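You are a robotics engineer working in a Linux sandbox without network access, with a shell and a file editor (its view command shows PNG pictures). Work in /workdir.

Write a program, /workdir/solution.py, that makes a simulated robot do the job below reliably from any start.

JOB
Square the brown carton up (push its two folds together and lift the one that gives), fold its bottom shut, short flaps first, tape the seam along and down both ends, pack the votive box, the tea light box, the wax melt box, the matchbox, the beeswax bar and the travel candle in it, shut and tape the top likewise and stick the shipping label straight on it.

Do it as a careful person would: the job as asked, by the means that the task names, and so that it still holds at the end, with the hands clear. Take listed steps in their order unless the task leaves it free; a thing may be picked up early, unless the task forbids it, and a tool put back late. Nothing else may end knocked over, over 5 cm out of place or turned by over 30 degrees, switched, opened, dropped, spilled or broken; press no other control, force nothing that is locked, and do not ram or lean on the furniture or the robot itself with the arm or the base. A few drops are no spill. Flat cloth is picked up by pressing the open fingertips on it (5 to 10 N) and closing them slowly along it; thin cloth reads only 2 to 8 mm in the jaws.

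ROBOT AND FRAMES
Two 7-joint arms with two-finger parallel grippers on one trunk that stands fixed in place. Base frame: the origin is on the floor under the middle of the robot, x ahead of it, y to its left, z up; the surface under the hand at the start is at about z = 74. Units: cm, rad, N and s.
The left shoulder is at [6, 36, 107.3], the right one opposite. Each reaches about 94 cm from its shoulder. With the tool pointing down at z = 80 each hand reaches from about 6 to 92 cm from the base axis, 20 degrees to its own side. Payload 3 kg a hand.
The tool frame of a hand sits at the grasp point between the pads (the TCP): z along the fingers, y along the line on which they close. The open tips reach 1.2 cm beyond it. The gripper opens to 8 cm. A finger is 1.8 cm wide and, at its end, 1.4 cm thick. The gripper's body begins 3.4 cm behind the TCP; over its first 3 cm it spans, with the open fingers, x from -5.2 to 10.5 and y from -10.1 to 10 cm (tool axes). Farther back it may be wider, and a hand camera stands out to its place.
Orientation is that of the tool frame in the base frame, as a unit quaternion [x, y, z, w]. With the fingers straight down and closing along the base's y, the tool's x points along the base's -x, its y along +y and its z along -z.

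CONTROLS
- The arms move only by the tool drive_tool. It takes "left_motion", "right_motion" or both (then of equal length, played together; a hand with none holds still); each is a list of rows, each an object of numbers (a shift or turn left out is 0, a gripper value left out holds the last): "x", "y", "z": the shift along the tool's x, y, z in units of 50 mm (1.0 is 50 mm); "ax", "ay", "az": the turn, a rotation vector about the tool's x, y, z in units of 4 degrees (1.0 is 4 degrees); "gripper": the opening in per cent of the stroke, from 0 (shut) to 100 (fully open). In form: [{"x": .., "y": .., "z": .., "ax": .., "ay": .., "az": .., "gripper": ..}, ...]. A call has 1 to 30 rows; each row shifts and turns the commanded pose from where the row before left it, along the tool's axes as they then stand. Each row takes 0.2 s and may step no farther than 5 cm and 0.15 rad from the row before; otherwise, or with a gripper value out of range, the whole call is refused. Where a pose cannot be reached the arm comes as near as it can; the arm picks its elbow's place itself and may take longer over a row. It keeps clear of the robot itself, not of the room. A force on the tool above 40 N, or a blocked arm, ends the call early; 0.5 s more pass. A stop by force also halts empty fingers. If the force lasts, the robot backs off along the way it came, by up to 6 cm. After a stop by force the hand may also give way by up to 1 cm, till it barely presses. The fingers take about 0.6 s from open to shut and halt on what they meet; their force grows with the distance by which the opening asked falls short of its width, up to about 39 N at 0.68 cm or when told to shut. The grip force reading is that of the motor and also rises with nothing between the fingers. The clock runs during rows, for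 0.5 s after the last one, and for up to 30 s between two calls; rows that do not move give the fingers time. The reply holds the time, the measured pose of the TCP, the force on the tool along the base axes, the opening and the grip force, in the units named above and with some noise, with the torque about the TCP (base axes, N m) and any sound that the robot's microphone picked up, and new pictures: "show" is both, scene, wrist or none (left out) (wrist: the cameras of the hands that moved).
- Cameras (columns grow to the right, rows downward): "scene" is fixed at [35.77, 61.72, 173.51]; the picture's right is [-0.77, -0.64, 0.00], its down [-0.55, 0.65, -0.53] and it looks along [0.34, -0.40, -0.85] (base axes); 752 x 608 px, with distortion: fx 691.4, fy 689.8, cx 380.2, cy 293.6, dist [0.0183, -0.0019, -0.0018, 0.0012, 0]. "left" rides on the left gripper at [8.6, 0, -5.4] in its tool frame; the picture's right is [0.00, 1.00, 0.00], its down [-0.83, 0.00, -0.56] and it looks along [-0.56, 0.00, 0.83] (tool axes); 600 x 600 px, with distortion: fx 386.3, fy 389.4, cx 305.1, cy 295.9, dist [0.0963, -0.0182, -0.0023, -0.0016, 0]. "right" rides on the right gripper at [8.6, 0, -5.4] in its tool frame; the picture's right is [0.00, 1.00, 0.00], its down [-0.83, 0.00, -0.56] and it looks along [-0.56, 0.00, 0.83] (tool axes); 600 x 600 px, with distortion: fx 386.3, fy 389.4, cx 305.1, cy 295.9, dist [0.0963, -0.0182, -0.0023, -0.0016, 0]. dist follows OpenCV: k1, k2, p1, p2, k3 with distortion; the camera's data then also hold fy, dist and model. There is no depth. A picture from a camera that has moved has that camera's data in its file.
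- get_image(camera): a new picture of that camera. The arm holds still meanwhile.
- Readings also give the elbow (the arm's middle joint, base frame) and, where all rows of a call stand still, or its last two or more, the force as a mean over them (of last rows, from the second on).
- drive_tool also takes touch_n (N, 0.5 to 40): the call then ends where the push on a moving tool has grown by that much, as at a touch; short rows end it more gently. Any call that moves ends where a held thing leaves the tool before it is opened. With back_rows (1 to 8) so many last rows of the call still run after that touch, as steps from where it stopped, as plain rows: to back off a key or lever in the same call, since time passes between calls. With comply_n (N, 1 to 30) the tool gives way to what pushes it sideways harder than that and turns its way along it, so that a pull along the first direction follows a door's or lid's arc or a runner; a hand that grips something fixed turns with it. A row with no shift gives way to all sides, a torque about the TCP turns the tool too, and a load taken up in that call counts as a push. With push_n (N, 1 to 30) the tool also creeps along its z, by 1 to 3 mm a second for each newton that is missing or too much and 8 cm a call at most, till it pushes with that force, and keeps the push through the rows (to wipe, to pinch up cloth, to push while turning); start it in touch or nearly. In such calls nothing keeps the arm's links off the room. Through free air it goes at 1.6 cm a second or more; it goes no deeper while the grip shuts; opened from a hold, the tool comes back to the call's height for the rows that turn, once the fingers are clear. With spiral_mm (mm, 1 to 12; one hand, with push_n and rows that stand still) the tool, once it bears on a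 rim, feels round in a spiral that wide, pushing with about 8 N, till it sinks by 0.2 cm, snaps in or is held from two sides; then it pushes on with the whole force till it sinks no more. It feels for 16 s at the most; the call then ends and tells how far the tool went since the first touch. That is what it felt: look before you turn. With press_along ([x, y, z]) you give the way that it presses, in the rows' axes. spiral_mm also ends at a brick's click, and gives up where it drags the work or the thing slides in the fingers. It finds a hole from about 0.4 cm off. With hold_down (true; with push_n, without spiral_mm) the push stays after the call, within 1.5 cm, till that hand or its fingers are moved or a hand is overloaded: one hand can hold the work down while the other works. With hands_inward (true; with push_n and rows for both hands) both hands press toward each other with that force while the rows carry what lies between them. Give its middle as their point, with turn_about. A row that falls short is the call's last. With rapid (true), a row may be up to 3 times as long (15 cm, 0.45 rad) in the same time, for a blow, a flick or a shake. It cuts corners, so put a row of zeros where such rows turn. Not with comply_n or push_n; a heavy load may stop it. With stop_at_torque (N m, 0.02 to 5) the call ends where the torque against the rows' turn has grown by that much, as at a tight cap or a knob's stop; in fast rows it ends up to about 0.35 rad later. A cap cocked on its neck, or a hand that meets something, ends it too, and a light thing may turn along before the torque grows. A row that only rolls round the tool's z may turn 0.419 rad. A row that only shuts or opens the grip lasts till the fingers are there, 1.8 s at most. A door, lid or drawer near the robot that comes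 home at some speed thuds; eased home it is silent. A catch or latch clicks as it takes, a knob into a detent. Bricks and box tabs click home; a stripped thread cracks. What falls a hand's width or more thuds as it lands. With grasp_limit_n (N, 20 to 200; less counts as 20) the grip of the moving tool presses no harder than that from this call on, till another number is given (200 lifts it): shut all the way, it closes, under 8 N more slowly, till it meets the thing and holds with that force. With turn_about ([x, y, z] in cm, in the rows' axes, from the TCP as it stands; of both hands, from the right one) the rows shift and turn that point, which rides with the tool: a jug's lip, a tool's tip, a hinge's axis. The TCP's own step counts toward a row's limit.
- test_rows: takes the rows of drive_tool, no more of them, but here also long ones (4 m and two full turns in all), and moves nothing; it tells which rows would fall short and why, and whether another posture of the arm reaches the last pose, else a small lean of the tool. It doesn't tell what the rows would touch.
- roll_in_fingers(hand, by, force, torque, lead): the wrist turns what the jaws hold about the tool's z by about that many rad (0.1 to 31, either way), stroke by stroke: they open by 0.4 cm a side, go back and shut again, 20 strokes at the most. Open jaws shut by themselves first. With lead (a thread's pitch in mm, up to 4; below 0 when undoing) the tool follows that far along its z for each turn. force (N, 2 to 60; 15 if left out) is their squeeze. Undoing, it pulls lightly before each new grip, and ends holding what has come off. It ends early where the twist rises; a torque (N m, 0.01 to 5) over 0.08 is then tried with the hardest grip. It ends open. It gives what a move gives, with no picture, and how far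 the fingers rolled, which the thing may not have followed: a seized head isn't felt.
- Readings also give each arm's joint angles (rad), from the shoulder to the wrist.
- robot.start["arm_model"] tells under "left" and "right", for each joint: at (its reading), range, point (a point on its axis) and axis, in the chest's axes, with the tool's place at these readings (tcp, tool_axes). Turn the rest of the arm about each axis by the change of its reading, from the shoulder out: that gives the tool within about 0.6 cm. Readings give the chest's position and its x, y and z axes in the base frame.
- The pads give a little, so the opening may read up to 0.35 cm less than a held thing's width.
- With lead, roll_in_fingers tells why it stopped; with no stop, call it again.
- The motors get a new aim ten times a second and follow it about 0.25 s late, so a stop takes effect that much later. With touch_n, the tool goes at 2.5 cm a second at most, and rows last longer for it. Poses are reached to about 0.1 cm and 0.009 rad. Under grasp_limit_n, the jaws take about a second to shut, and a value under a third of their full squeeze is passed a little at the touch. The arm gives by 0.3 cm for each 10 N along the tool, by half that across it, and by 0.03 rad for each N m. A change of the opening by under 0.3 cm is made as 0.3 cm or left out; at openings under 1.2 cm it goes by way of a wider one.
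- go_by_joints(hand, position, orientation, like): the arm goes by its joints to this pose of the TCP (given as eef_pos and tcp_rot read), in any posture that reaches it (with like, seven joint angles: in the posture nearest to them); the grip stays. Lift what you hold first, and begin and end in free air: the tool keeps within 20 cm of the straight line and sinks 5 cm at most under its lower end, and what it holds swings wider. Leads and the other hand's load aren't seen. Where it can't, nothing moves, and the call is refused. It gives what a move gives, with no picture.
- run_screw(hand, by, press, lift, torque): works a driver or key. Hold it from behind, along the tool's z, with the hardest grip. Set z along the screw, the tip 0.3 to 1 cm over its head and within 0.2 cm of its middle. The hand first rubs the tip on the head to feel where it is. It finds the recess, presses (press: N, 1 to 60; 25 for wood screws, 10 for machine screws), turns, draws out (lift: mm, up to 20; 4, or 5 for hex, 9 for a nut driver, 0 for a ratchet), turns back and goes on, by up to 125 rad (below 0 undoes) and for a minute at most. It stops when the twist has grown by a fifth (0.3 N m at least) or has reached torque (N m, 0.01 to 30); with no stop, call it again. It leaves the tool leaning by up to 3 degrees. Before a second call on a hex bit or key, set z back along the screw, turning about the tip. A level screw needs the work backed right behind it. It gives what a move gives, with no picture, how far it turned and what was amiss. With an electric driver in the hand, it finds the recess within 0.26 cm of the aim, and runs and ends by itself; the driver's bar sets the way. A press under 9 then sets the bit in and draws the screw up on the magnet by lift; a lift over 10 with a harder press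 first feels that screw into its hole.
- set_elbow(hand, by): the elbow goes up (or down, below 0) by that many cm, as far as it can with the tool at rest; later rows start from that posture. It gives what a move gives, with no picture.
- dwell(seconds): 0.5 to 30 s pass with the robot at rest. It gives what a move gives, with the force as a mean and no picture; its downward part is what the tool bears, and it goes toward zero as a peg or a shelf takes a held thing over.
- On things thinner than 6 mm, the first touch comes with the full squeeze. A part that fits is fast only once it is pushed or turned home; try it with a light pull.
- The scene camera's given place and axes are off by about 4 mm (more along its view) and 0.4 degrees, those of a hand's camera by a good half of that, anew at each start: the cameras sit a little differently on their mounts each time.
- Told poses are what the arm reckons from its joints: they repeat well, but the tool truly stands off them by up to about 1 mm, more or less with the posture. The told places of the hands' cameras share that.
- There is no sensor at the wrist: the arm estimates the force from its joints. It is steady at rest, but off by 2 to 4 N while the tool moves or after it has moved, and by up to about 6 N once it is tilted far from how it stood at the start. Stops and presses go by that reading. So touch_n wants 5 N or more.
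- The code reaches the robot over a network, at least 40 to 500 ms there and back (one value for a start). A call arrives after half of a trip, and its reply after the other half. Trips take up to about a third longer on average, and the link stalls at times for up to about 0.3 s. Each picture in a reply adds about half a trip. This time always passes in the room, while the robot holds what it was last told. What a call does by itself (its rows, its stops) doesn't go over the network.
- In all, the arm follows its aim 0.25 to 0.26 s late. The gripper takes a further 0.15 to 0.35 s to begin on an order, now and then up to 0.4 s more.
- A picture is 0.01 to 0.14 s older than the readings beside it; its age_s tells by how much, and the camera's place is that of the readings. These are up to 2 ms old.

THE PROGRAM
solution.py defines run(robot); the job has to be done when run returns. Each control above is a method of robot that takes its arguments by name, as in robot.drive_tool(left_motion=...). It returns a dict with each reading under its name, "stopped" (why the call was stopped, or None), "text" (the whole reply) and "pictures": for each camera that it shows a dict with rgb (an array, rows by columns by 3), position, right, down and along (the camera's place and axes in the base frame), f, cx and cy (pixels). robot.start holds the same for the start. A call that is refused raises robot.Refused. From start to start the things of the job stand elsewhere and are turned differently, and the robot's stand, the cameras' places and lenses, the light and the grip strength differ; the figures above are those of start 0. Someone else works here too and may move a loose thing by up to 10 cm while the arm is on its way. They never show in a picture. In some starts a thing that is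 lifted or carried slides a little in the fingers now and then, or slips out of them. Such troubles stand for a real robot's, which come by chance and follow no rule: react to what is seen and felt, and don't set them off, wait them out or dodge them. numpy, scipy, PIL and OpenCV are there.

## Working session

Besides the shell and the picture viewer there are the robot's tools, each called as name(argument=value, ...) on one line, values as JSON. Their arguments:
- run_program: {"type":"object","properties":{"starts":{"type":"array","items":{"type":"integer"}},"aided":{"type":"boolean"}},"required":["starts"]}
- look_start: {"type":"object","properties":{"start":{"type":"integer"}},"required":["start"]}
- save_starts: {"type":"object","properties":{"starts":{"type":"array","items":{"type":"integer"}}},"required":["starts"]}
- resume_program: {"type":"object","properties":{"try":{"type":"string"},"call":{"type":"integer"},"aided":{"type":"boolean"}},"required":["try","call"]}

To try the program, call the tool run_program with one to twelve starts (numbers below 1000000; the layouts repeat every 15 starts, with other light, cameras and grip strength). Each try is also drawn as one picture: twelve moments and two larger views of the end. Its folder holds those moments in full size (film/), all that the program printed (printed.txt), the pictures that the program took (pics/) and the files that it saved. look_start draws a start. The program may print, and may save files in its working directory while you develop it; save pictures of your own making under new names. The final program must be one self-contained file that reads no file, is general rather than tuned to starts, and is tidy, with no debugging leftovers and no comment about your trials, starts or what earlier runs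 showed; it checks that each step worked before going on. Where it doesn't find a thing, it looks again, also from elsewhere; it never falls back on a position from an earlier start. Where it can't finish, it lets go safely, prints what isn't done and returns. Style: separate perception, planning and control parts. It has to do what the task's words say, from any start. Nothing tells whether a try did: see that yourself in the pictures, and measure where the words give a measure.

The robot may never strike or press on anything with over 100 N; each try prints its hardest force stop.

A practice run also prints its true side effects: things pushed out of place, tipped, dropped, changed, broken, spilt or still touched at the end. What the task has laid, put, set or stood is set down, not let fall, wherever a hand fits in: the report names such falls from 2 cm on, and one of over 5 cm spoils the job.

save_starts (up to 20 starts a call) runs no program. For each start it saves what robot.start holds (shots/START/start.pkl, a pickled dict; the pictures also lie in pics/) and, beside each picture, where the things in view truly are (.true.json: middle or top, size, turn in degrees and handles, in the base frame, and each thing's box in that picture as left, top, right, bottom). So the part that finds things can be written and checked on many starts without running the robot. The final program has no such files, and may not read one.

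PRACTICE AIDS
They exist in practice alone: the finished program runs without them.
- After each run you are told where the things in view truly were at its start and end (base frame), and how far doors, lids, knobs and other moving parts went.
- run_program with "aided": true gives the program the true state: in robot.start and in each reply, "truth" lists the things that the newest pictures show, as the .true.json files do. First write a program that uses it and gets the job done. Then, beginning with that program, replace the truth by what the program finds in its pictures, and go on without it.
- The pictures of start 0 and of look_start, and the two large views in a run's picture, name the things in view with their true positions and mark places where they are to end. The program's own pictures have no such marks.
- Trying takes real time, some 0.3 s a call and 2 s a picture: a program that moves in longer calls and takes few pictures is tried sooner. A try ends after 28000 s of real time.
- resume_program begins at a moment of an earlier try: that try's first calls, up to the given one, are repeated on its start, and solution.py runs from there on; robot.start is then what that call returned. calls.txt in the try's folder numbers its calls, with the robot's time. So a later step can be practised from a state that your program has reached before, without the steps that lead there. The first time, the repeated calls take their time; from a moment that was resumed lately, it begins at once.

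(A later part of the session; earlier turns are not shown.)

run_program(starts=[17,29,34,35,36,37,38,39], aided=true)

```text
start 17: the program ran to its end; ended at 976 s after 544 calls; force stops 0; side effects: none; picture: runs/091_start17/film.png
truly, at the start (base frame, cm): brown carton middle [68.4, 16.9, 74.2], turned -76.0 degrees; votive box middle [72.4, 55.6, 76.1], turned 105.0 degrees; brown carton inside top [64.1, 15.8, 82.3], turned -76.0 degrees; tea light box middle [83.7, 33.5, 75.7], turned 95.0 degrees; wax melt box middle [77.0, 46.0, 75.4], turned -102.0 degrees; matchbox middle [86.3, 49.3, 74.9], turned -145.0 degrees; beeswax bar middle [73.1, 35.5, 75.1], turned -20.0 degrees; travel candle middle [59.3, 40.7, 75.8], turned -84.0 degrees; shipping label middle [76.7, -35.9, 81.5], turned -87.0 degrees; bell arm middle [24.0, 71.0, 77.5], turned 0.0 degrees; vane wheel middle [35.0, 86.0, 80.6], turned 0.0 degrees; brown carton back bottom flap middle [63.4, -0.8, 75.1], turned to 0.0 degrees (shut 90.0, open 0.0); brown carton front bottom flap middle [59.5, 14.7, 74.2], turned to 0.0 degrees (shut 90.0, open 0.0); brown carton back wall middle [72.2, 1.4, 75.1], turned to 178.0 degrees (shut 90.0, open 0.0); brown carton left bottom flap middle [59.2, 17.7, 74.8], turned to 0.0 degrees (shut 90.0, open 0.0); brown carton left wall middle [67.7, 19.8, 74.8], turned to 2.0 degrees (shut 90.0, open 0.0)
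truly, at the end (base frame, cm): brown carton middle [63.3, 15.6, 79.2], turned -1.0 degrees; shipping label middle [63.4, 3.9, 84.5], turned -91.0 degrees
truly, parts that move: brown carton back bottom flap turns from 90 (shut) to 0 (open) degrees: 0 at the start, -2.5 to 90.3 on the way, 90 at the end; brown carton front bottom flap turns from 90 (shut) to 0 (open) degrees: 0 at the start, -1.5 to 90.3 on the way, 90 at the end; brown carton back wall turns from 90 (shut) to 0 (open) degrees: 178 at the start, 45 to 178 on the way, 92.3 at the end; brown carton left bottom flap turns from 90 (shut) to 0 (open) degrees: 0 at the start, 0 to 124.2 on the way, 89.7 at the end; brown carton left wall turns from 90 (shut) to 0 (open) degrees: 2 at the start, 2 to 109.9 on the way, 87.7 at the end; brown carton right bottom flap turns from 90 (shut) to 0 (open) degrees: -0 at the start, -0 to 120.6 on the way, 89.8 at the end; brown carton left top flap turns from 90 (shut) to 0 (open) degrees: 0 at the start, 0 to 119.3 on the way, 90 at the end; brown carton front top flap turns from 90 (shut) to 0 (open) degrees: 0 at the start, -90.3 to 90.3 on the way, 90.3 at the end
Trying again: stopped in row 4 (left hand): the held thing left the tool; the commanded pose is now the measured one
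The carton is packed, taped and labelled.

start 29: the program ran to its end; ended at 1248 s after 580 calls; force stops 0; side effects: none; picture: runs/091_start29/film.png
truly, at the start (base frame, cm): brown carton middle [70.4, 6.1, 74.2], turned -95.0 degrees; votive box middle [92.9, 16.5, 76.1], turned -93.0 degrees; brown carton inside top [65.9, 6.5, 82.3], turned -95.0 degrees; tea light box middle [68.1, 43.5, 75.7], turned 138.0 degrees; wax melt box middle [92.8, 27.8, 75.4], turned -163.0 degrees; matchbox middle [72.8, 24.3, 74.9], turned 97.0 degrees; beeswax bar middle [58.6, 44.9, 75.1], turned 101.0 degrees; travel candle middle [79.0, 42.9, 75.8], turned -14.0 degrees; shipping label middle [69.6, -45.0, 81.5], turned -87.0 degrees; brown carton back bottom flap middle [59.8, -9.0, 75.1], turned to 0.0 degrees (shut 90.0, open 0.0); brown carton right bottom flap middle [60.0, -12.0, 74.5], turned to -0.0 degrees (shut 90.0, open 0.0); brown carton back wall middle [68.9, -9.8, 75.1], turned to 178.0 degrees (shut 90.0, open 0.0); brown carton right wall middle [68.7, -12.8, 74.5], turned to 2.0 degrees (shut 90.0, open 0.0); brown carton front bottom flap middle [61.3, 7.0, 74.2], turned to 0.0 degrees (shut 90.0, open 0.0); brown carton left bottom flap middle [61.9, 9.9, 74.8], turned to 0.0 degrees (shut 90.0, open 0.0); brown carton back top flap middle [78.0, -10.6, 75.1], turned to 0.0 degrees (shut 90.0, open 0.0)
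truly, at the end (base frame, cm): brown carton middle [62.8, 15.1, 79.2], turned -3.0 degrees; shipping label middle [62.8, 3.4, 84.5], turned -93.0 degrees; label feeder middle [72.2, -44.9, 77.7], turned -87.0 degrees
truly, parts that move: brown carton back bottom flap turns from 90 (shut) to 0 (open) degrees: 0 at the start, -2.4 to 90.3 on the way, 90 at the end; brown carton right bottom flap turns from 90 (shut) to 0 (open) degrees: -0 at the start, -0 to 115.9 on the way, 89.7 at the end; brown carton back wall turns from 90 (shut) to 0 (open) degrees: 178 at the start, 45 to 178 on the way, 90.3 at the end; brown carton right wall turns from 90 (shut) to 0 (open) degrees: 2 at the start, 2 to 135 on the way, 89.7 at the end; brown carton front bottom flap turns from 90 (shut) to 0 (open) degrees: 0 at the start, -1.5 to 90.3 on the way, 90 at the end; brown carton left bottom flap turns from 90 (shut) to 0 (open) degrees: 0 at the start, 0 to 113 on the way, 89.7 at the end; brown carton back top flap turns from 90 (shut) to 0 (open) degrees: 0 at the start, -90.7 to 90.3 on the way, 90.1 at the end; brown carton left wall turns from 90 (shut) to 0 (open) degrees: 2 at the start, 2 to 108.2 on the way, 89.7 at the end
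Trying again: stopped in row 4 (left hand): the held thing left the tool; the commanded pose is now the measured one
The carton is packed, taped and labelled.

start 34: the program ran to its end; ended at 1176 s after 583 calls; force stops 1, the hardest at 40 N; side effects: none; picture: runs/091_start34/film.png
truly, at the start (base frame, cm): brown carton middle [72.3, 7.5, 74.2], turned -97.0 degrees; votive box middle [82.1, 49.9, 76.1], turned 56.0 degrees; brown carton inside top [67.9, 8.1, 82.3], turned -97.0 degrees; tea light box middle [70.1, 39.2, 75.7], turned -96.0 degrees; wax melt box middle [70.7, 26.1, 75.4], turned -119.0 degrees; matchbox middle [92.1, 23.2, 74.9], turned 19.0 degrees; beeswax bar middle [81.2, 24.3, 75.1], turned -156.0 degrees; travel candle middle [61.5, 46.6, 75.8], turned 169.0 degrees; shipping label middle [80.3, -47.3, 81.5], turned -97.0 degrees; brown carton right bottom flap middle [61.3, -10.2, 74.5], turned to -0.0 degrees (shut 90.0, open 0.0); brown carton back wall middle [70.3, -8.4, 75.1], turned to 178.0 degrees (shut 90.0, open 0.0); brown carton back bottom flap middle [61.2, -7.2, 75.1], turned to 0.0 degrees (shut 90.0, open 0.0); red tape gun middle [74.2, -29.4, 76.9], turned -1.0 degrees; brown carton back top flap middle [79.4, -9.5, 75.1], turned to 0.0 degrees (shut 90.0, open 0.0); brown carton front bottom flap middle [63.3, 8.7, 74.2], turned to 0.0 degrees (shut 90.0, open 0.0); brown carton left wall middle [72.7, 10.5, 74.8], turned to 2.0 degrees (shut 90.0, open 0.0)
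truly, at the end (base frame, cm): brown carton middle [62.3, 16.0, 79.2], turned -22.0 degrees; shipping label middle [58.3, 5.0, 84.5], turned -112.0 degrees; brown carton back top flap middle [58.2, 4.4, 84.3], turned to 90.1 degrees (shut 90.0, open 0.0); brown carton left top flap middle [53.0, 11.2, 83.9], turned to 89.9 degrees (shut 90.0, open 0.0); brown carton front top flap middle [60.8, 12.2, 84.3], turned to 90.2 degrees (shut 90.0, open 0.0); brown carton right top flap middle [66.0, 5.5, 83.9], turned to 89.9 degrees (shut 90.0, open 0.0); brown carton back wall middle [56.6, 0.7, 79.2], turned to 92.3 degrees (shut 90.0, open 0.0); brown carton left wall middle [49.1, 12.6, 79.2], turned to 87.7 degrees (shut 90.0, open 0.0); brown carton right wall middle [69.8, 4.1, 79.2], turned to 87.7 degrees (shut 90.0, open 0.0); brown carton front bottom flap middle [60.8, 12.2, 74.2], turned to 90.0 degrees (shut 90.0, open 0.0); bell arm middle [24.0, 61.0, 77.5], turned 0.0 degrees; vane wheel middle [35.0, 76.0, 80.6], turned 0.0 degrees
truly, parts that move: brown carton right bottom flap turns from 90 (shut) to 0 (open) degrees: -0 at the start, -0 to 113.7 on the way, 89.8 at the end; brown carton back wall turns from 90 (shut) to 0 (open) degrees: 178 at the start, 45 to 178 on the way, 92.3 at the end; brown carton back bottom flap turns from 90 (shut) to 0 (open) degrees: 0 at the start, -3 to 90.3 on the way, 90 at the end; brown carton back top flap turns from 90 (shut) to 0 (open) degrees: 0 at the start, -89.5 to 90.3 on the way, 90.1 at the end; brown carton front bottom flap turns from 90 (shut) to 0 (open) degrees: 0 at the start, -1.5 to 90.3 on the way, 90 at the end; brown carton left wall turns from 90 (shut) to 0 (open) degrees: 2 at the start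, 2 to 110.4 on the way, 87.7 at the end; brown carton left bottom flap turns from 90 (shut) to 0 (open) degrees: 0 at the start, 0 to 114.3 on the way, 89.7 at the end; brown carton right wall turns from 90 (shut) to 0 (open) degrees: 2 at the start, 2 to 135 on the way, 87.7 at the end
Trying again: stopped in row 1 (left hand): the held thing left the tool; the commanded pose is now the measured one
Trying again: stopped in row 7 (left hand): the held thing left the tool; the commanded pose is now the measured one
Trying again: the goods are not where they were seen
Stopped: the label does not lie straight on the carton. Not done: get the label straight; put the tape gun back.

start 35: the program ran to its end; ended at 961 s after 526 calls; force stops 0; side effects: none; picture: runs/091_start35/film.png
truly, at the start (base frame, cm): brown carton middle [73.0, 18.0, 74.2], turned -90.0 degrees; votive box middle [61.6, 35.3, 76.1], turned 82.0 degrees; brown carton inside top [68.5, 18.0, 82.3], turned -90.0 degrees; tea light box middle [67.4, 52.5, 75.7], turned 165.0 degrees; wax melt box middle [83.0, 57.3, 75.4], turned -156.0 degrees; matchbox middle [76.6, 33.6, 74.9], turned -75.0 degrees; beeswax bar middle [91.4, 19.4, 75.1], turned -45.0 degrees; travel candle middle [56.2, 49.1, 75.8], turned -73.0 degrees; shipping label middle [77.5, -34.0, 81.5], turned -90.0 degrees; brown carton back bottom flap middle [63.9, 2.0, 75.1], turned to 0.0 degrees (shut 90.0, open 0.0); brown carton right bottom flap middle [64.3, -1.0, 74.5], turned to -0.0 degrees (shut 90.0, open 0.0); brown carton back wall middle [73.0, 2.0, 75.1], turned to 178.0 degrees (shut 90.0, open 0.0); brown carton left bottom flap middle [64.3, 21.0, 74.8], turned to 0.0 degrees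 (shut 90.0, open 0.0); brown carton front bottom flap middle [63.9, 18.0, 74.2], turned to 0.0 degrees (shut 90.0, open 0.0); red tape gun middle [73.9, -19.1, 76.9], turned 10.0 degrees; brown carton left wall middle [73.0, 21.0, 74.8], turned to 2.0 degrees (shut 90.0, open 0.0)
truly, at the end (base frame, cm): brown carton middle [63.5, 16.5, 79.2], turned 0.0 degrees; shipping label middle [63.7, 4.9, 84.5], turned -90.0 degrees
truly, parts that move: brown carton back bottom flap turns from 90 (shut) to 0 (open) degrees: 0 at the start, -2.6 to 90.3 on the way, 90 at the end; brown carton right bottom flap turns from 90 (shut) to 0 (open) degrees: -0 at the start, -0 to 121.7 on the way, 89.8 at the end; brown carton back wall turns from 90 (shut) to 0 (open) degrees: 178 at the start, 45 to 178 on the way, 92.3 at the end; brown carton left bottom flap turns from 90 (shut) to 0 (open) degrees: 0 at the start, 0 to 119.6 on the way, 89.7 at the end; brown carton front bottom flap turns from 90 (shut) to 0 (open) degrees: 0 at the start, -1.5 to 90.3 on the way, 90 at the end; brown carton left wall turns from 90 (shut) to 0 (open) degrees: 2 at the start, 2 to 109.5 on the way, 87.7 at the end; brown carton right wall turns from 90 (shut) to 0 (open) degrees: 2 at the start, 2 to 135 on the way, 87.7 at the end; brown carton left top flap turns from 90 (shut) to 0 (open) degrees: 0 at the start, 0 to 118 on the way, 90 at the end
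The carton is packed, taped and labelled.

start 36: the program ran to its end; ended at 608 s after 331 calls; force stops 0; side effects: none; picture: runs/091_start36/film.png
truly, at the start (base frame, cm): brown carton middle [63.2, 25.2, 74.2], turned -86.0 degrees; votive box middle [80.9, 41.4, 76.1], turned 28.0 degrees; brown carton inside top [58.8, 24.9, 82.3], turned -86.0 degrees; tea light box middle [86.2, 70.2, 75.7], turned 38.0 degrees; wax melt box middle [65.0, 47.3, 75.4], turned 169.0 degrees; matchbox middle [90.2, 32.1, 74.9], turned 159.0 degrees; beeswax bar middle [88.4, 47.3, 75.1], turned 69.0 degrees; travel candle middle [60.8, 61.8, 75.8], turned -158.0 degrees; shipping label middle [90.8, -24.8, 81.5], turned -96.0 degrees; brown carton back bottom flap middle [55.1, 8.7, 75.1], turned to 0.0 degrees (shut 90.0, open 0.0); brown carton back wall middle [64.2, 9.3, 75.1], turned to 178.0 degrees (shut 90.0, open 0.0); brown carton front bottom flap middle [54.1, 24.6, 74.2], turned to 0.0 degrees (shut 90.0, open 0.0); brown carton left bottom flap middle [54.3, 27.7, 74.8], turned to 0.0 degrees (shut 90.0, open 0.0); brown carton back top flap middle [73.4, 9.9, 75.1], turned to 0.0 degrees (shut 90.0, open 0.0); red tape gun middle [72.1, -7.9, 76.9], turned 12.0 degrees; brown carton left wall middle [63.0, 28.2, 74.8], turned to 2.0 degrees (shut 90.0, open 0.0)
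truly, at the end (base frame, cm): brown carton middle [62.5, 21.2, 87.1], turned 176.0 degrees; votive box middle [80.9, 41.4, 76.1], turned 28.0 degrees; brown carton inside top [61.9, 13.0, 91.6], turned 176.0 degrees; tea light box middle [86.2, 70.2, 75.7], turned 38.0 degrees; wax melt box middle [65.0, 47.3, 75.4], turned 169.0 degrees; matchbox middle [71.9, 58.0, 74.9], turned 50.0 degrees; beeswax bar middle [70.3, 68.3, 75.1], turned 70.0 degrees; travel candle middle [60.8, 61.8, 75.8], turned -158.0 degrees; shipping label middle [90.8, -24.8, 81.5], turned -96.0 degrees; brown carton front bottom flap middle [62.2, 17.1, 92.2], turned to 90.3 degrees (shut 90.0, open 0.0); brown carton right bottom flap middle [54.6, 13.5, 91.8], turned to 90.0 degrees (shut 90.0, open 0.0); brown carton left bottom flap middle [68.8, 12.6, 91.8], turned to 90.0 degrees (shut 90.0, open 0.0); brown carton back bottom flap middle [61.1, 9.0, 92.2], turned to 90.2 degrees (shut 90.0, open 0.0); brown carton right wall middle [50.5, 13.9, 87.1], turned to 88.2 degrees (shut 90.0, open 0.0); brown carton left wall middle [72.8, 12.2, 87.1], turned to 88.2 degrees (shut 90.0, open 0.0); brown carton back wall middle [60.8, 4.9, 87.1], turned to 91.8 degrees (shut 90.0, open 0.0)
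truly, parts that move: brown carton back bottom flap turns from 90 (shut) to 0 (open) degrees: 0 at the start, -4 to 90.3 on the way, 90.2 at the end; brown carton back wall turns from 90 (shut) to 0 (open) degrees: 178 at the start, 45 to 178 on the way, 91.8 at the end; brown carton front bottom flap turns from 90 (shut) to 0 (open) degrees: 0 at the start, -1.5 to 90.3 on the way, 90.3 at the end; brown carton left bottom flap turns from 90 (shut) to 0 (open) degrees: 0 at the start, 0 to 119.8 on the way, 90 at the end; brown carton back top flap turns from 90 (shut) to 0 (open) degrees: 0 at the start, 0 to 0.1 on the way, 0.1 at the end; brown carton left wall turns from 90 (shut) to 0 (open) degrees: 2 at the start, 2 to 109.2 on the way, 88.2 at the end; brown carton left top flap turns from 90 (shut) to 0 (open) degrees: 0 at the start, 0 to 0 on the way, 0 at the end; brown carton front top flap turns from 90 (shut) to 0 (open) degrees: 0 at the start, 0 to 0 on the way, 0 at the end
Trying again: no tape was laid on the near wall
Trying again: no tape was laid on the near wall
Stopped: no tape was laid on the near wall. Not done: shut and tape the bottom; put the tape gun aside; turn the carton over; pack the goods; shut and tape the top; stick the label on; get the label straight; put the tape gun back.

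start 37: the program ran to its end; ended at 1077 s after 571 calls; force stops 0; side effects: none; picture: runs/091_start37/film.png
truly, at the start (base frame, cm): brown carton middle [68.2, 5.9, 74.2], turned -83.0 degrees; votive box middle [71.0, 35.7, 76.1], turned -68.0 degrees; brown carton inside top [63.8, 5.4, 82.3], turned -83.0 degrees; tea light box middle [63.8, 48.0, 75.7], turned 78.0 degrees; wax melt box middle [67.8, 24.4, 75.4], turned 171.0 degrees; matchbox middle [57.9, 35.2, 74.9], turned 123.0 degrees; beeswax bar middle [85.5, 29.7, 75.1], turned -145.0 degrees; travel candle middle [86.0, 17.8, 75.8], turned 178.0 degrees; shipping label middle [77.3, -46.3, 81.5], turned -115.0 degrees; brown carton back bottom flap middle [61.0, -11.0, 75.1], turned to 0.0 degrees (shut 90.0, open 0.0); brown carton right bottom flap middle [61.7, -14.0, 74.5], turned to -0.0 degrees (shut 90.0, open 0.0); brown carton back wall middle [70.0, -10.0, 75.1], turned to 178.0 degrees (shut 90.0, open 0.0); brown carton right wall middle [70.4, -13.0, 74.5], turned to 2.0 degrees (shut 90.0, open 0.0); brown carton back top flap middle [79.1, -8.9, 75.1], turned to 0.0 degrees (shut 90.0, open 0.0); brown carton right top flap middle [79.1, -12.0, 74.5], turned to -0.0 degrees (shut 90.0, open 0.0); red tape gun middle [73.4, -29.6, 76.9], turned 4.0 degrees
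truly, at the end (base frame, cm): brown carton middle [62.8, 16.7, 79.2], turned -1.0 degrees; shipping label middle [62.8, 5.2, 84.5], turned -91.0 degrees; bell arm middle [24.0, 61.0, 77.5], turned 0.0 degrees
truly, parts that move: brown carton back bottom flap turns from 90 (shut) to 0 (open) degrees: 0 at the start, -2.6 to 90.3 on the way, 90 at the end; brown carton right bottom flap turns from 90 (shut) to 0 (open) degrees: -0 at the start, -0 to 120.9 on the way, 89.7 at the end; brown carton back wall turns from 90 (shut) to 0 (open) degrees: 178 at the start, 45 to 178 on the way, 92 at the end; brown carton right wall turns from 90 (shut) to 0 (open) degrees: 2 at the start, 2 to 135 on the way, 88 at the end; brown carton back top flap turns from 90 (shut) to 0 (open) degrees: 0 at the start, -96.3 to 90.3 on the way, 90.1 at the end; brown carton right top flap turns from 90 (shut) to 0 (open) degrees: -0 at the start, -0 to 129.9 on the way, 90 at the end; brown carton left bottom flap turns from 90 (shut) to 0 (open) degrees: 0 at the start, 0 to 120.1 on the way, 89.7 at the end; brown carton left wall turns from 90 (shut) to 0 (open) degrees: 2 at the start, 2 to 110.4 on the way, 88 at the end
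The carton is packed, taped and labelled.

start 38: the program ran to its end; ended at 1306 s after 703 calls; force stops 0; side effects: none; picture: runs/091_start38/film.png
truly, at the start (base frame, cm): brown carton middle [70.7, 8.7, 74.2], turned -88.0 degrees; votive box middle [75.4, 28.2, 76.1], turned 56.0 degrees; brown carton inside top [66.3, 8.6, 82.3], turned -88.0 degrees; tea light box middle [67.2, 37.4, 75.7], turned 21.0 degrees; wax melt box middle [88.6, 38.7, 75.4], turned 131.0 degrees; matchbox middle [83.6, 28.1, 74.9], turned 73.0 degrees; beeswax bar middle [89.6, 13.2, 75.1], turned -154.0 degrees; travel candle middle [61.5, 50.0, 75.8], turned -156.0 degrees; shipping label middle [76.7, -46.4, 81.5], turned -79.0 degrees; brown carton back bottom flap middle [62.1, -7.5, 75.1], turned to 0.0 degrees (shut 90.0, open 0.0); brown carton back wall middle [71.2, -7.3, 75.1], turned to 178.0 degrees (shut 90.0, open 0.0); red tape gun middle [80.1, -27.2, 76.9], turned 16.0 degrees; brown carton back top flap middle [80.3, -7.0, 75.1], turned to 0.0 degrees (shut 90.0, open 0.0); brown carton front bottom flap middle [61.6, 8.5, 74.2], turned to 0.0 degrees (shut 90.0, open 0.0); brown carton left bottom flap middle [61.9, 11.5, 74.8], turned to 0.0 degrees (shut 90.0, open 0.0); brown carton left wall middle [70.6, 11.7, 74.8], turned to 2.0 degrees (shut 90.0, open 0.0)
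truly, at the end (base frame, cm): brown carton middle [61.6, 15.0, 79.2], turned 0.0 degrees; shipping label middle [76.7, -46.4, 81.5], turned -79.0 degrees; brown carton left top flap middle [54.6, 6.9, 83.9], turned to 90.0 degrees (shut 90.0, open 0.0); brown carton back top flap middle [61.8, 2.7, 84.3], turned to 90.3 degrees (shut 90.0, open 0.0); brown carton front top flap middle [61.6, 10.9, 84.3], turned to 90.3 degrees (shut 90.0, open 0.0); brown carton right top flap middle [68.8, 6.7, 83.9], turned to 90.0 degrees (shut 90.0, open 0.0); brown carton left wall middle [50.5, 6.9, 79.2], turned to 88.9 degrees (shut 90.0, open 0.0); brown carton back wall middle [61.8, -1.4, 79.2], turned to 91.1 degrees (shut 90.0, open 0.0); red tape gun middle [64.8, -13.3, 81.1], turned -72.0 degrees; brown carton right wall middle [72.9, 6.7, 79.2], turned to 88.9 degrees (shut 90.0, open 0.0); brown carton front bottom flap middle [61.6, 10.9, 74.2], turned to 90.0 degrees (shut 90.0, open 0.0); leaflet middle [110.8, -4.0, 87.3], turned -88.0 degrees
truly, parts that move: brown carton back bottom flap turns from 90 (shut) to 0 (open) degrees: 0 at the start, -5.7 to 90.3 on the way, 90 at the end; brown carton back wall turns from 90 (shut) to 0 (open) degrees: 178 at the start, 45 to 178 on the way, 91.1 at the end; brown carton back top flap turns from 90 (shut) to 0 (open) degrees: 0 at the start, -95.7 to 90.3 on the way, 90.3 at the end; brown carton front bottom flap turns from 90 (shut) to 0 (open) degrees: 0 at the start, -1.5 to 90.3 on the way, 90 at the end; brown carton left bottom flap turns from 90 (shut) to 0 (open) degrees: 0 at the start, 0 to 118.6 on the way, 89.7 at the end; brown carton left wall turns from 90 (shut) to 0 (open) degrees: 2 at the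 start, 2 to 103.9 on the way, 88.9 at the end; brown carton right bottom flap turns from 90 (shut) to 0 (open) degrees: -0 at the start, -0 to 120 on the way, 89.8 at the end; brown carton right wall turns from 90 (shut) to 0 (open) degrees: 2 at the start, 2 to 135 on the way, 88.9 at the end
Trying again: no tape was laid on the near wall
Trying again: stopped in row 8 (right hand): the held thing left the tool; the commanded pose is now the measured one
Could not put it back: the gun has slipped out of the fingers
Trying again: stopped in row 8 (right hand): the held thing left the tool; the commanded pose is now the measured one
Trying again: stopped in row 11 (right hand): the held thing left the tool; the commanded pose is now the measured one
Trying again: stopped in row 11 (right hand): the held thing left the tool; the commanded pose is now the measured one
Trying again: stopped in row 11 (right hand): the held thing left the tool; the commanded pose is now the measured one
Trying again: stopped in row 24 (right hand): the held thing left the tool; the commanded pose is now the measured one
Trying again: the tape gun cannot be found
Trying again: the tape gun cannot be found
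Trying again: the tape gun cannot be found
Stopped: the tape gun cannot be found. Not done: shut and tape the top; stick the label on; get the label straight; put the tape gun back.

start 39: the program ran to its end; ended at 1111 s after 578 calls; force stops 0; side effects: none; picture: runs/091_start39/film.png
truly, at the start (base frame, cm): brown carton middle [72.4, 9.9, 74.2], turned -88.0 degrees; votive box middle [57.7, 26.8, 76.1], turned -109.0 degrees; brown carton inside top [67.9, 9.7, 82.3], turned -88.0 degrees; tea light box middle [72.0, 38.0, 75.7], turned -92.0 degrees; wax melt box middle [80.5, 40.4, 75.4], turned -44.0 degrees; matchbox middle [91.1, 33.8, 74.9], turned 81.0 degrees; beeswax bar middle [91.1, 16.7, 75.1], turned 94.0 degrees; travel candle middle [71.1, 47.2, 75.8], turned 75.0 degrees; shipping label middle [77.5, -44.0, 81.5], turned -90.0 degrees; brown carton back bottom flap middle [63.9, -6.4, 75.1], turned to 0.0 degrees (shut 90.0, open 0.0); brown carton right bottom flap middle [64.4, -9.4, 74.5], turned to -0.0 degrees (shut 90.0, open 0.0); brown carton front bottom flap middle [63.3, 9.5, 74.2], turned to 0.0 degrees (shut 90.0, open 0.0); brown carton left bottom flap middle [63.6, 12.6, 74.8], turned to 0.0 degrees (shut 90.0, open 0.0); brown carton back wall middle [73.0, -6.1, 75.1], turned to 178.0 degrees (shut 90.0, open 0.0); brown carton right wall middle [73.1, -9.1, 74.5], turned to 2.0 degrees (shut 90.0, open 0.0); brown carton left wall middle [72.3, 12.9, 74.8], turned to 2.0 degrees (shut 90.0, open 0.0)
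truly, at the end (base frame, cm): brown carton middle [62.6, 16.4, 79.2], turned -1.0 degrees; shipping label middle [62.1, 5.5, 84.5], turned -91.0 degrees; bell arm middle [24.0, 61.0, 77.5], turned 0.0 degrees; vane wheel middle [35.0, 76.0, 80.6], turned 0.0 degrees
truly, parts that move: brown carton back bottom flap turns from 90 (shut) to 0 (open) degrees: 0 at the start, -2.6 to 90.3 on the way, 90 at the end; brown carton right bottom flap turns from 90 (shut) to 0 (open) degrees: -0 at the start, -0 to 116.1 on the way, 89.7 at the end; brown carton front bottom flap turns from 90 (shut) to 0 (open) degrees: 0 at the start, -1.5 to 90.3 on the way, 90 at the end; brown carton left bottom flap turns from 90 (shut) to 0 (open) degrees: 0 at the start, 0 to 113.4 on the way, 89.7 at the end; brown carton back wall turns from 90 (shut) to 0 (open) degrees: 178 at the start, 45 to 178 on the way, 90.7 at the end; brown carton right wall turns from 90 (shut) to 0 (open) degrees: 2 at the start, 2 to 135 on the way, 89.3 at the end; brown carton left wall turns from 90 (shut) to 0 (open) degrees: 2 at the start, 2 to 111 on the way, 89.3 at the end; brown carton left top flap turns from 90 (shut) to 0 (open) degrees: 0 at the start, 0 to 118.5 on the way, 90 at the end
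Trying again: the label has stayed on the finger
The carton is packed, taped and labelled.
```

```bash
cd /workdir/dev; ./lg 091
```

```text
== 091_start17
 [0] find: end 67.5;  [13] lay:  [13] square: drag [-8.  3.]; C51 66,-3,13 s43; sunk0.28; sunk0.71; slid0.0,-0.1; C76 67,-4,13 s80;  [76] stand: C80 67,-5,14 s80; C97 63,8,-0 s79;  [97] shut: C101 63,8,-0 s79; ~|touch;w2.6r |top; |near; |cut; slide-0.7,-5q0.9;  [192] put:  [194] turn:  [219] pack: tea0.6; !315 carry<pack_good: stopped in row 4 (left hand): the held thing left the tool;  FAILED@315 stopped in row 4 (left hand): the held thing left the tool; the comman carry:1915 travel:1209;  L[76.2,46.0,90.2]F[0,0,1]w0.1 R[44.1,-35.9,110.0]F[1,1,-2]w8.0;  FAILED@315 stopped in row 4 (left hand): the held thing left the tool; the comman pack_good:1989 carry:1915 travel:1209;  L[76.2,46.0,90.2]F[0,0,1]w0.1 R[44.1,-35.9,110.0]F[1,1,-2]w8.0;  [397] shut: ~|touch;w2.6r |top; |near; |cut; slide-0.5,0q1.0; slide-0.5,-6q0.9; ~ [499] stick:  [535] get: ~label off [ 0.1 -0.2  0. ] -0.5;  [541] put: 

== 091_start29
 [0] find: end 57.0;  [12] lay:  [49] square: drag [-6.  1.]; C87 63,-6,-5 s43; sunk0.30; sunk0.80; slid-0.1,-0.1; C113 63,-9,-5 s82;  [113] stand: C117 63,-9,-5 s82; C133 63,7,0 s80;  [133] shut: C137 63,7,0 s80; C171 64,6,-10 s90; |touch;w2.6r |top; |near; |cut; slide-0.7,-1q1.0; slide-0.3,-13q0.9; C225 64,6,-10 s90;  [225] put:  [227] turn: C231 64,6,-10 s90; C251 63,7,-0 s90;  [251] pack: C255 63,7,-0 s90; C270 62,7,-0 s90; C300 63,7,-0 s90; !351 grasp_good: stopped in row 4 (left hand): the held thing left the tool;  FAILED@351 stopped in row 4 (left hand): the held thing left the tool; the comman pack_good:1986 pick:1912 grasp_good:1681 shift:1200 move:1197;  L[71.8,51.6,79.5]F[1,1,0]w3.9 R[44.1,-35.9,110.0]F[0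,1,0]w8.0;  [431] shut: C437 63,7,-0 s90; ~C455 62,7,-1 s90; C477 62,7,-3 s90; |touch;w2.6r |top; |near; |cut; slide-0.7,-2q1.0; slide-0.2,-12q0.9; ~C534 62,7,-3 s90;  [534] stick: C538 62,7,-3 s90;  [571] get: ~label off [0.7 0.  0. ] -0.7;  [577] put: 

== 091_start34
 [0] find: end 58.0;  [12] lay: !20 carry<move_good: stopped in row 1 (left hand): the held thing left the tool;  FAILED@20 stopped in row 1 (left hand): the held thing left the tool; the comman move_good:1927 carry:1915 travel:1209;  L[90.4,22.8,80.1]F[-3,0,1]w2.1 R[44.0,-36.0,110.0]F[0,1,0]w8.0; ~ [48] square: drag [-8.  0.]; C85 61,-16,-7 s44; sunk0.32; slid-0.1,-0.1; C110 61,-18,-7 s80;  [110] stand: C114 61,-18,-7 s80; C130 63,8,-0 s79;  [130] shut: C134 63,8,-0 s79; ~TAPED  [224] put:  [226] turn:  [250] pack: !312 set_down<pack_good<pack: stopped in row 11 (left hand): the arm was blocked (forearm on something outside); !407 set_down<move_good: stopped in row 7 (left hand): the held thing left the tool; the commanded pose is now the measured one;  FAILED@407 stopped in row 7 (left hand): the held thing left the tool; the comman pack_good:1986 ready_grip:1978 move_good:1929 set_down:1686 travel:1209;  L[63.9,45.9,82.9]F[-4,0,0]w1.2 R[44.0,-36.0,110.0]F[0,1,0]w8.0; bee e-0.5,-0.5,1;  FAILED@415 the goods are not where they were seen pack_good:1986 pick:1907;  L[65.0,47.0,83.5]F[-3,-1,0]w8.0 R[44.0,-36.0,110.0]F[0,1,0]w8.0;  [436] shut: ~C482 63,7,-2 s88;t TAPED ~ [538] stick: !556 set_jaw<take_label<pick_label<put_label_on: stopped in row 1 (right hand): F 40 N;  [573] get: ~label off [-5.1  1.   0. ] -21.0; label off [-5.2  1.1  0. ] -20.6; label off [-5.1  1.   0. ] -21.1;  FAILED@583 the label does not lie straight on the carton persist:1883;  L[44.0,46.0,110.0]F[0,-1,-2]w8.0 R[54.6,5.0,110.2]F[-1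,1,0]w8.0; 

== 091_start35
 [0] find: end 67.5; C@12 q1.00 72.5,7.3,0,2 e-0.5,0.3,0,-0;  [12] lay:  [32] square: drag [-12.  -3.]; C69 60,-7,1 s43; sunk0.32; slid-0.0,-0.0; C93 60,-9,2 s80;  [93] stand: C97 60,-9,1 s80; C114 63,8,0 s79;  [114] shut: C118 63,8,-0 s79; ~C@154 q0.88 63.7,7.8,-6,88,91,94,90,89 e0.1,0.5,-0 th88 ; TAPED  [209] put:  [211] turn:  [235] pack: in [0.3,3.1,2.1] y1 t0;  [382] shut: TAPED ~ [481] stick:  [517] get: ~label off [-0.  -0.2  0. ] -0.1;  [523] put: 

== 091_start36
 [0] find: end 77.5; C@12 q0.99 64.4,14.0,3,2 e0.5,-0.2,-1,0;  [12] lay:  [49] square: drag [-2.  3.]; C87 62,8,1 s43; sunk0.33; slid-0.0,-0.1; C111 62,5,2 s81;  [111] stand: C115 62,5,2 s81; C132 61,13,1 s80;  [132] shut: C@136 q0.70 61.0,13.0,0,78,-0,2,1,1 e-0.4,-0.0,0 th80 ; |touch; |top; |near;  FAILED@202 no tape was laid on the near wall shut_and_tape:2156 lay:1510;  L[61.7,18.7,93.9]F[-6,1,22]w8.0 R[30.0,13.9,91.0]F[-2,2,-10]w2.2; slide0.2,4q0.9; ~C@223 q0.79 60.9,12.4,-4,85,89,84,89,80 e-0.9,-0.4,0 th88 ; |touch; |top; |near;  FAILED@260 no tape was laid on the near wall shut_and_tape:2156 lay:1510;  L[61.3,18.7,93.8]F[-5,1,22]w8.0 R[29.7,13.0,91.1]F[-2,1,-10]w2.2; slide0.4,5q0.9; ~C@281 q0.80 61.0,12.6,-4,85,89,86,88,80 e-0.7,-0.2,0 th88 ; |touch; |top; |near;  FAILED@317 no tape was laid on the near wall persist:1883 shut_and_tape:2156 lay:1510;  L[61.4,18.8,93.9]F[-5,1,22]w8.0 R[30.1,13.3,91.1]F[-3,0,-10]w2.2; slide0.2,4q0.9; 

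== 091_start37
 [0] find: end 57.5;  [19] lay:  [66] square: drag [-4.  3.]; C105 66,-5,6 s44; sunk0.31; slid-0.1,-0.1; C129 66,-7,6 s81;  [129] stand: C133 66,-7,6 s81; C150 63,8,-0 s80;  [150] shut: C154 63,8,-0 s80; ~TAPED  [246] put:  [248] turn:  [272] pack:  [426] shut: TAPED ~ [525] stick:  [562] get: ~label off [-0.  -0.2  0. ] -0.4;  [568] put: 

== 091_start38
 [0] find: gun e-0.5,-0.0,-0 q0.88; lab e-0.6,0.0,0 q0.98; end 57.5;  [13] lay:  [31] square: drag [-6.  0.]; C70 65,-6,2 s39; sunk0.32; slid-0.0,-0.0; C94 66,-8,2 s80;  [94] stand: C98 66,-8,2 s80; C115 64,8,0 s80;  [115] shut: C119 64,8,0 s80; gun e-0.5,-0.2,0 q0.85; slide-0.3,-3q1.0; |touch;w2.5r |top; |near; |cut; slide-1.2,-0q1.0; slide-0.3,-12q0.9;  [211] put:  [213] turn:  [237] pack:  [418] shut: ~C@464 q0.99 62.3,6.3,-1,92,83,87,90,92 e-0.3,-0.5,-1 th89 ; slide0.2,-2q1.0; |touch;w2.5 |top; |near;  FAILED@496 no tape was laid on the near wall shut_and_tape:2156 lay:1510;  L[62.4,12.6,86.0]F[-4,1,22]w8.0 R[30.6,5.4,83.0]F[-4,-2,-3]w2.2; slide-0.1,5q0.9; slide-0.0,-7q1.0; ~!530 approach<bring_gun: stopped in row 8 (right hand): the held thing left the tool;  FAILED@530 stopped in row 8 (right hand): the held thing left the tool; the comma bring_gun:2150 approach:1497 travel:1209;  L[59.8,6.5,85.9]F[-2,1,25]w8.0 R[79.8,-5.9,93.0]F[-2,-2,2]w0.0;  FAILED@530 the gun has slipped out of the fingers put_gun_back:2142;  L[59.8,6.5,85.9]F[-2,1,25]w8.0 R[79.8,-5.9,93.0]F[-2,-2,2]w0.0; gun q0.05; gun q0.01; gun q0.60; stray 78,-1,-97 m-0.8; !546 tow_gun<bring_gun_back: stopped in row 8 (right hand): the held thing left the tool;  FAILED@546 stopped in row 8 (right hand): the held thing left the tool; the comma bring_gun:2148 pick_gun:2124 tidy_gun:2120 bring_gun_back:2103 tow_gun:1593 move:1197;  L[59.8,6.5,85.9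]F[-3,4,26]w8.0 R[69.7,-19.2,79.5]F[-1,-1,2]w0.0; gun q0.46; gun@554 unseen; gun q0.13; gun q0.35; gun q0.68; gun q0.67; stray 78,-4,-90 m-1.0; gun q0.66; stray 76,-6,-111 m-1.0; stray 78,-4,-126 m-1.3; stray 79,-4,-99 m-0.7; !602 tow_gun<bring_gun_back: stopped in row 11 (right hand): the held thing left the tool;  FAILED@602 stopped in row 11 (right hand): the held

== 091_start39
 [0] find: end 57.5;  [13] lay: ~ [32] square: C60 67,-8,2 s45; sunk0.34; slid-0.2,-0.1; C85 67,-10,3 s80;  [85] stand: C89 67,-10,3 s80; C106 63,8,0 s79;  [106] shut: C110 63,8,-0 s79; ~C@146 q1.00 63.6,7.6,-9,89,88,91,90,86 e0.1,0.6,0 th89 ; TAPED  [201] put:  [203] turn:  [227] pack:  [428] shut: TAPED ~ [526] stick:  [569] get: ~label off [0.1 0.9 0. ] 0.4;  [575] put: 
```

```bash
cd /workdir/runs; grep -A3 "shut:" 091_start36/log.txt | cut -c1-900; echo; grep -A1 "shut:" 091_start38/log.txt | cut -c1-700; echo; grep "shut:" 091_start35/log.txt | cut -c1-700;  grep "shut:" 091_start37/log.txt | cut -c1-700
```

```text
[132] shut: C@136 q0.70 61.0,13.0,0,78,-0,2,1,1 e-0.4,-0.0,0 th80 ; C149 61,13,-2 s87; C170 61,13,-5 s88; |touch; 12.4,-4.9T-1.3F-9r 11.4,2.0T-0.2F-11rr |top; 10.4,1.2T-0.2F-4 10.1,1.2T-0.1F-5 9.4,1.2T0.0F-4r 4.8,1.3T0.2F-4r -10.5,1.0T-0.1F-7rrrrrr |near; -13.7,1.1T0.0F-11 -13.7,-0.2T0.1F-12 -12.6,-0.9T0.1F-9 -12.6,-5.0T0.0F-10 
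FAILED@202 no tape was laid on the near wall shut_and_tape:2156 lay:1510;  L[61.7,18.7,93.9]F[-6,1,22]w8.0 R[30.0,13.9,91.0]F[-2,2,-10]w2.2; slide0.2,4q0.9; gun-0.0; ~C@223 q0.79 60.9,12.4,-4,85,89,84,89,80 e-0.9,-0.4,0 th88 ; 13.5,-5.1T-0.1F-10s |touch; 12.7,-5.0T-1.3F-10r 11.6,2.0T0.0F-12rr |top; 10.3,1.3T0.0F-4 9.9,1.3T-0.1F-5 9.2,1.3T0.0F-5r 4.8,1.3T0.2F-3r -10.4,1.0T-0.1F-4rrrrrr |near; -13.6,1.2T0.1F-11 -13.7,-0.4T0.1F-10 -12.4,-1.1T-0.1F-10 -12.5,-5.0T0.1F-10 
FAILED@260 no tape was laid on the near wall shut_and_tape:2156 lay:1510;  L[61.3,18.7,93.8]F[-5,1,22]w8.0 R[29.7,13.0,91.1]F[-2,1,-10]w2.2; slide0.4,5q0.9; gun-0.1; ~C@281 q0.80 61.0,12.6,-4,85,89,86,88,80 e-0.7,-0.2,0 th88 ; 13.6,-5.3T-0.2F-11s |touch; 12.8,-5.0T-1.3F-13r 11.6,2.0T0.1F-11rr |top; 10.3,1.2T-0.1F-2 9.9,1.3T0.0F-3 9.3,1.3T-0.1F-4r 4.9,1.3T-0.0F-3r -10.4,1.0T-0.4F-3rrrrrr |near; -13.8,1.0T0.0F-10 -13.8,-0.6T0.1F-11 -12.3,-1.3T0.2F-10 -12.3,-4.8T0.1F-10 
FAILED@317 no tape was laid on the near wall persist:1883 shut_and_tape:2156 lay:1510;  L[61.4,18.8,93.9]F[-5,1,22]w8.0 R[30.1,13.3,91.1]F[-3,0,-10]w2.2; slide0.2,4q0.9; gun-0.1; 

[115] shut: C119 64,8,0 s80; C133 63,8,-3 s87; C154 64,6,-9 s89; gun e-0.5,-0.2,0 q0.85; slide-0.3,-3q1.0; 12.7,-5.2T-0.0F-6 12.6,-5.2T-0.4F-5 |touch; 9.4,-4.4T-0.7F-4w2.5r 11.1,2.0T0.1F-4r |top; 10.6,1.7T0.3F11r 10.1,1.7T0.2F3 9.4,1.8T0.2F4 5.0,1.7T0.3F4r -10.2,1.1T-0.2F5rrrrrr |near; -13.6,1.0T0.3F-3 -13.6,-0.6T0.4F-4 -13.1,-1.3T0.5F-3r -13.1,-5.1T0.6F-4r |cut; -12.8,-5.0T0.4F-4 -12.8,-4.9T0.4F-3 -12.7,-5.0T0.3F-4 -12.9,-5.1T0.3F-3s slide-1.2,-0q1.0; slide-0.3,-12q0.9; gun0.1; C211 64,6,-8 s89; 
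[211] put: 
--
[418] shut: C424 63,7,1 s89; ~C442 62,7,1 s89; C@464 q0.99 62.3,6.3,-1,92,83,87,90,92 e-0.3,-0.5,-1 th89 ; slide0.2,-2q1.0; 12.8,-5.2T0.2F-4 12.7,-5.2T-0.0F-4r |touch; 9.7,-4.6T-0.7F-5w2.5 11.3,2.0T0.1F-3srr |top; 10.6,2.0T0.2F16r 10.1,2.0T0.1F2 9.3,2.0T0.1F4 4.9,2.0T0.5F3r -10.3,1.0T-0.2F5rrrrr |near; -13.8,0.9T0.3F-4 -13.6,-0.6T0.3F-4 -12.4,-1.2T0.3F-4 -12.4,-4.9T0.3F-3 
FAILED@496 no tape was laid on the near wall shut_and_tape:2156 lay:1510;  L[62.4,12.6,86.0]F[-4,1,22]w8.0 R[30.6,5.4,83.0]F[-4,-2,-3]w2.2; slide-0.1,5q0.9; slide-0.0,-7q1.0; gun0.1; ~C517 62,6,0 s89; !530 approach<bring_gun: stopped in row 8 (right hand): the held thing left the tool; the commanded pose is now the measured one; 

[114] shut: C118 63,8,-0 s79; ~C133 63,8,-4 s87; C@154 q0.88 63.7,7.8,-6,88,91,94,90,89 e0.1,0.5,-0 th88 ; 12.8,-5.1T-0.0F-10 12.5,-5.2T-0.1F-9 12.4,-5.1T-0.4F-9 12.4,-5.1T-0.7F-10 |touch; 11.8,-4.9T-1.0F-9r 10.8,2.1T-0.1F-10rr |top; 10.3,1.1T0.1F-5 10.1,1.1T0.1F-1 9.3,1.1T0.3F0 4.8,1.1T-0.0F-1r -10.4,1.0T-0.2F0rrrrrr |near; -13.7,1.2T0.2F-8 -13.7,-0.5T0.1F-6 -12.4,-1.3T0.3F-6r -12.4,-5.1T0.3F-7r |cut; -12.4,-5.4T0.6F-11 -12.3,-5.3T0.4F-9 -12.4,-5.3T0.5F-10s gun0.1; C209 64,8,-6 s88; 
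[382] shut: C388 64,8,0 s88; C403 63,8,0 s88; C424 64,9,-0 s88; 12.7,-5.1T-0.0F-9 12.4,-5.2T-0.0F-9 12.3,-5.2T-0.3F-10 |touch; 11.8,-4.9T-1.0F-10r 10.9,2.0T-0.1F-12rr |top; 10.2,1.1T0.1F-3 9.9,1.1T0.0F-2 9.1,1.1T0.0F-1 4.6,1.1T0.3F0r -10.5,1.0T-0.1F-1rrrrr |near; -13.9,1.0T0.1F-8 -13.9,-0.6T0.3F-8 -12.6,-1.2T0.3F-7r -12.6,-5.2T0.5F-5r |cut; -12.5,-5.4T0.7F-10sr -12.5,-5.4T0.8F-9 -12.6,-5.4T0.7F-8s gun-0.1; ~C481 64,8,-0 s88; 
[150] shut: C154 63,8,-0 s80; ~C170 63,8,-4 s87; C192 63,8,-7 s88; 12.7,-5.1T-0.0F-6 12.7,-5.3T-0.6F-6 |touch; 12.0,-5.0T-0.5F-7r 11.1,2.0T0.3F-5r |top; 10.4,1.4T0.3F4r 10.1,1.4T0.4F0 9.3,1.4T0.2F1r 5.0,1.4T0.4F3r -10.0,1.1T-0.3F4rrrrrr |near; -13.5,0.9T0.4F-5 -13.6,-0.6T0.4F-6 -12.3,-1.4T0.3F-5r -12.3,-5.0T0.5F-5r |cut; -12.2,-5.0T0.6F-7 -12.1,-5.0T0.6F-6 -12.2,-5.1T0.8F-6s gun-0.0; C246 64,8,-7 s88; 
[426] shut: C432 63,8,0 s88; C448 62,8,0 s88; C469 62,9,-1 s88; 12.7,-5.2T-0.1F-6 12.7,-5.2T-0.5F-6r |touch; 11.9,-4.9T-0.7F-6sr 11.1,2.1T0.3F-6rr |top; 10.4,1.5T0.5F4 10.0,1.5T0.2F0 9.3,1.5T0.1F0 4.8,1.5T0.6F2r -10.3,1.1T0.1F1rrrrrr |near; -13.6,1.1T0.1F-5 -13.6,-0.3T0.4F-7 -12.2,-1.1T0.5F-4r -12.2,-5.0T0.6F-6r |cut; -12.1,-5.3T0.8F-5srsrsr -12.0,-5.2T0.7F-5srsr -12.2,-5.3T0.8F-7s gun0.1; ~C525 63,9,-1 s88; 
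```

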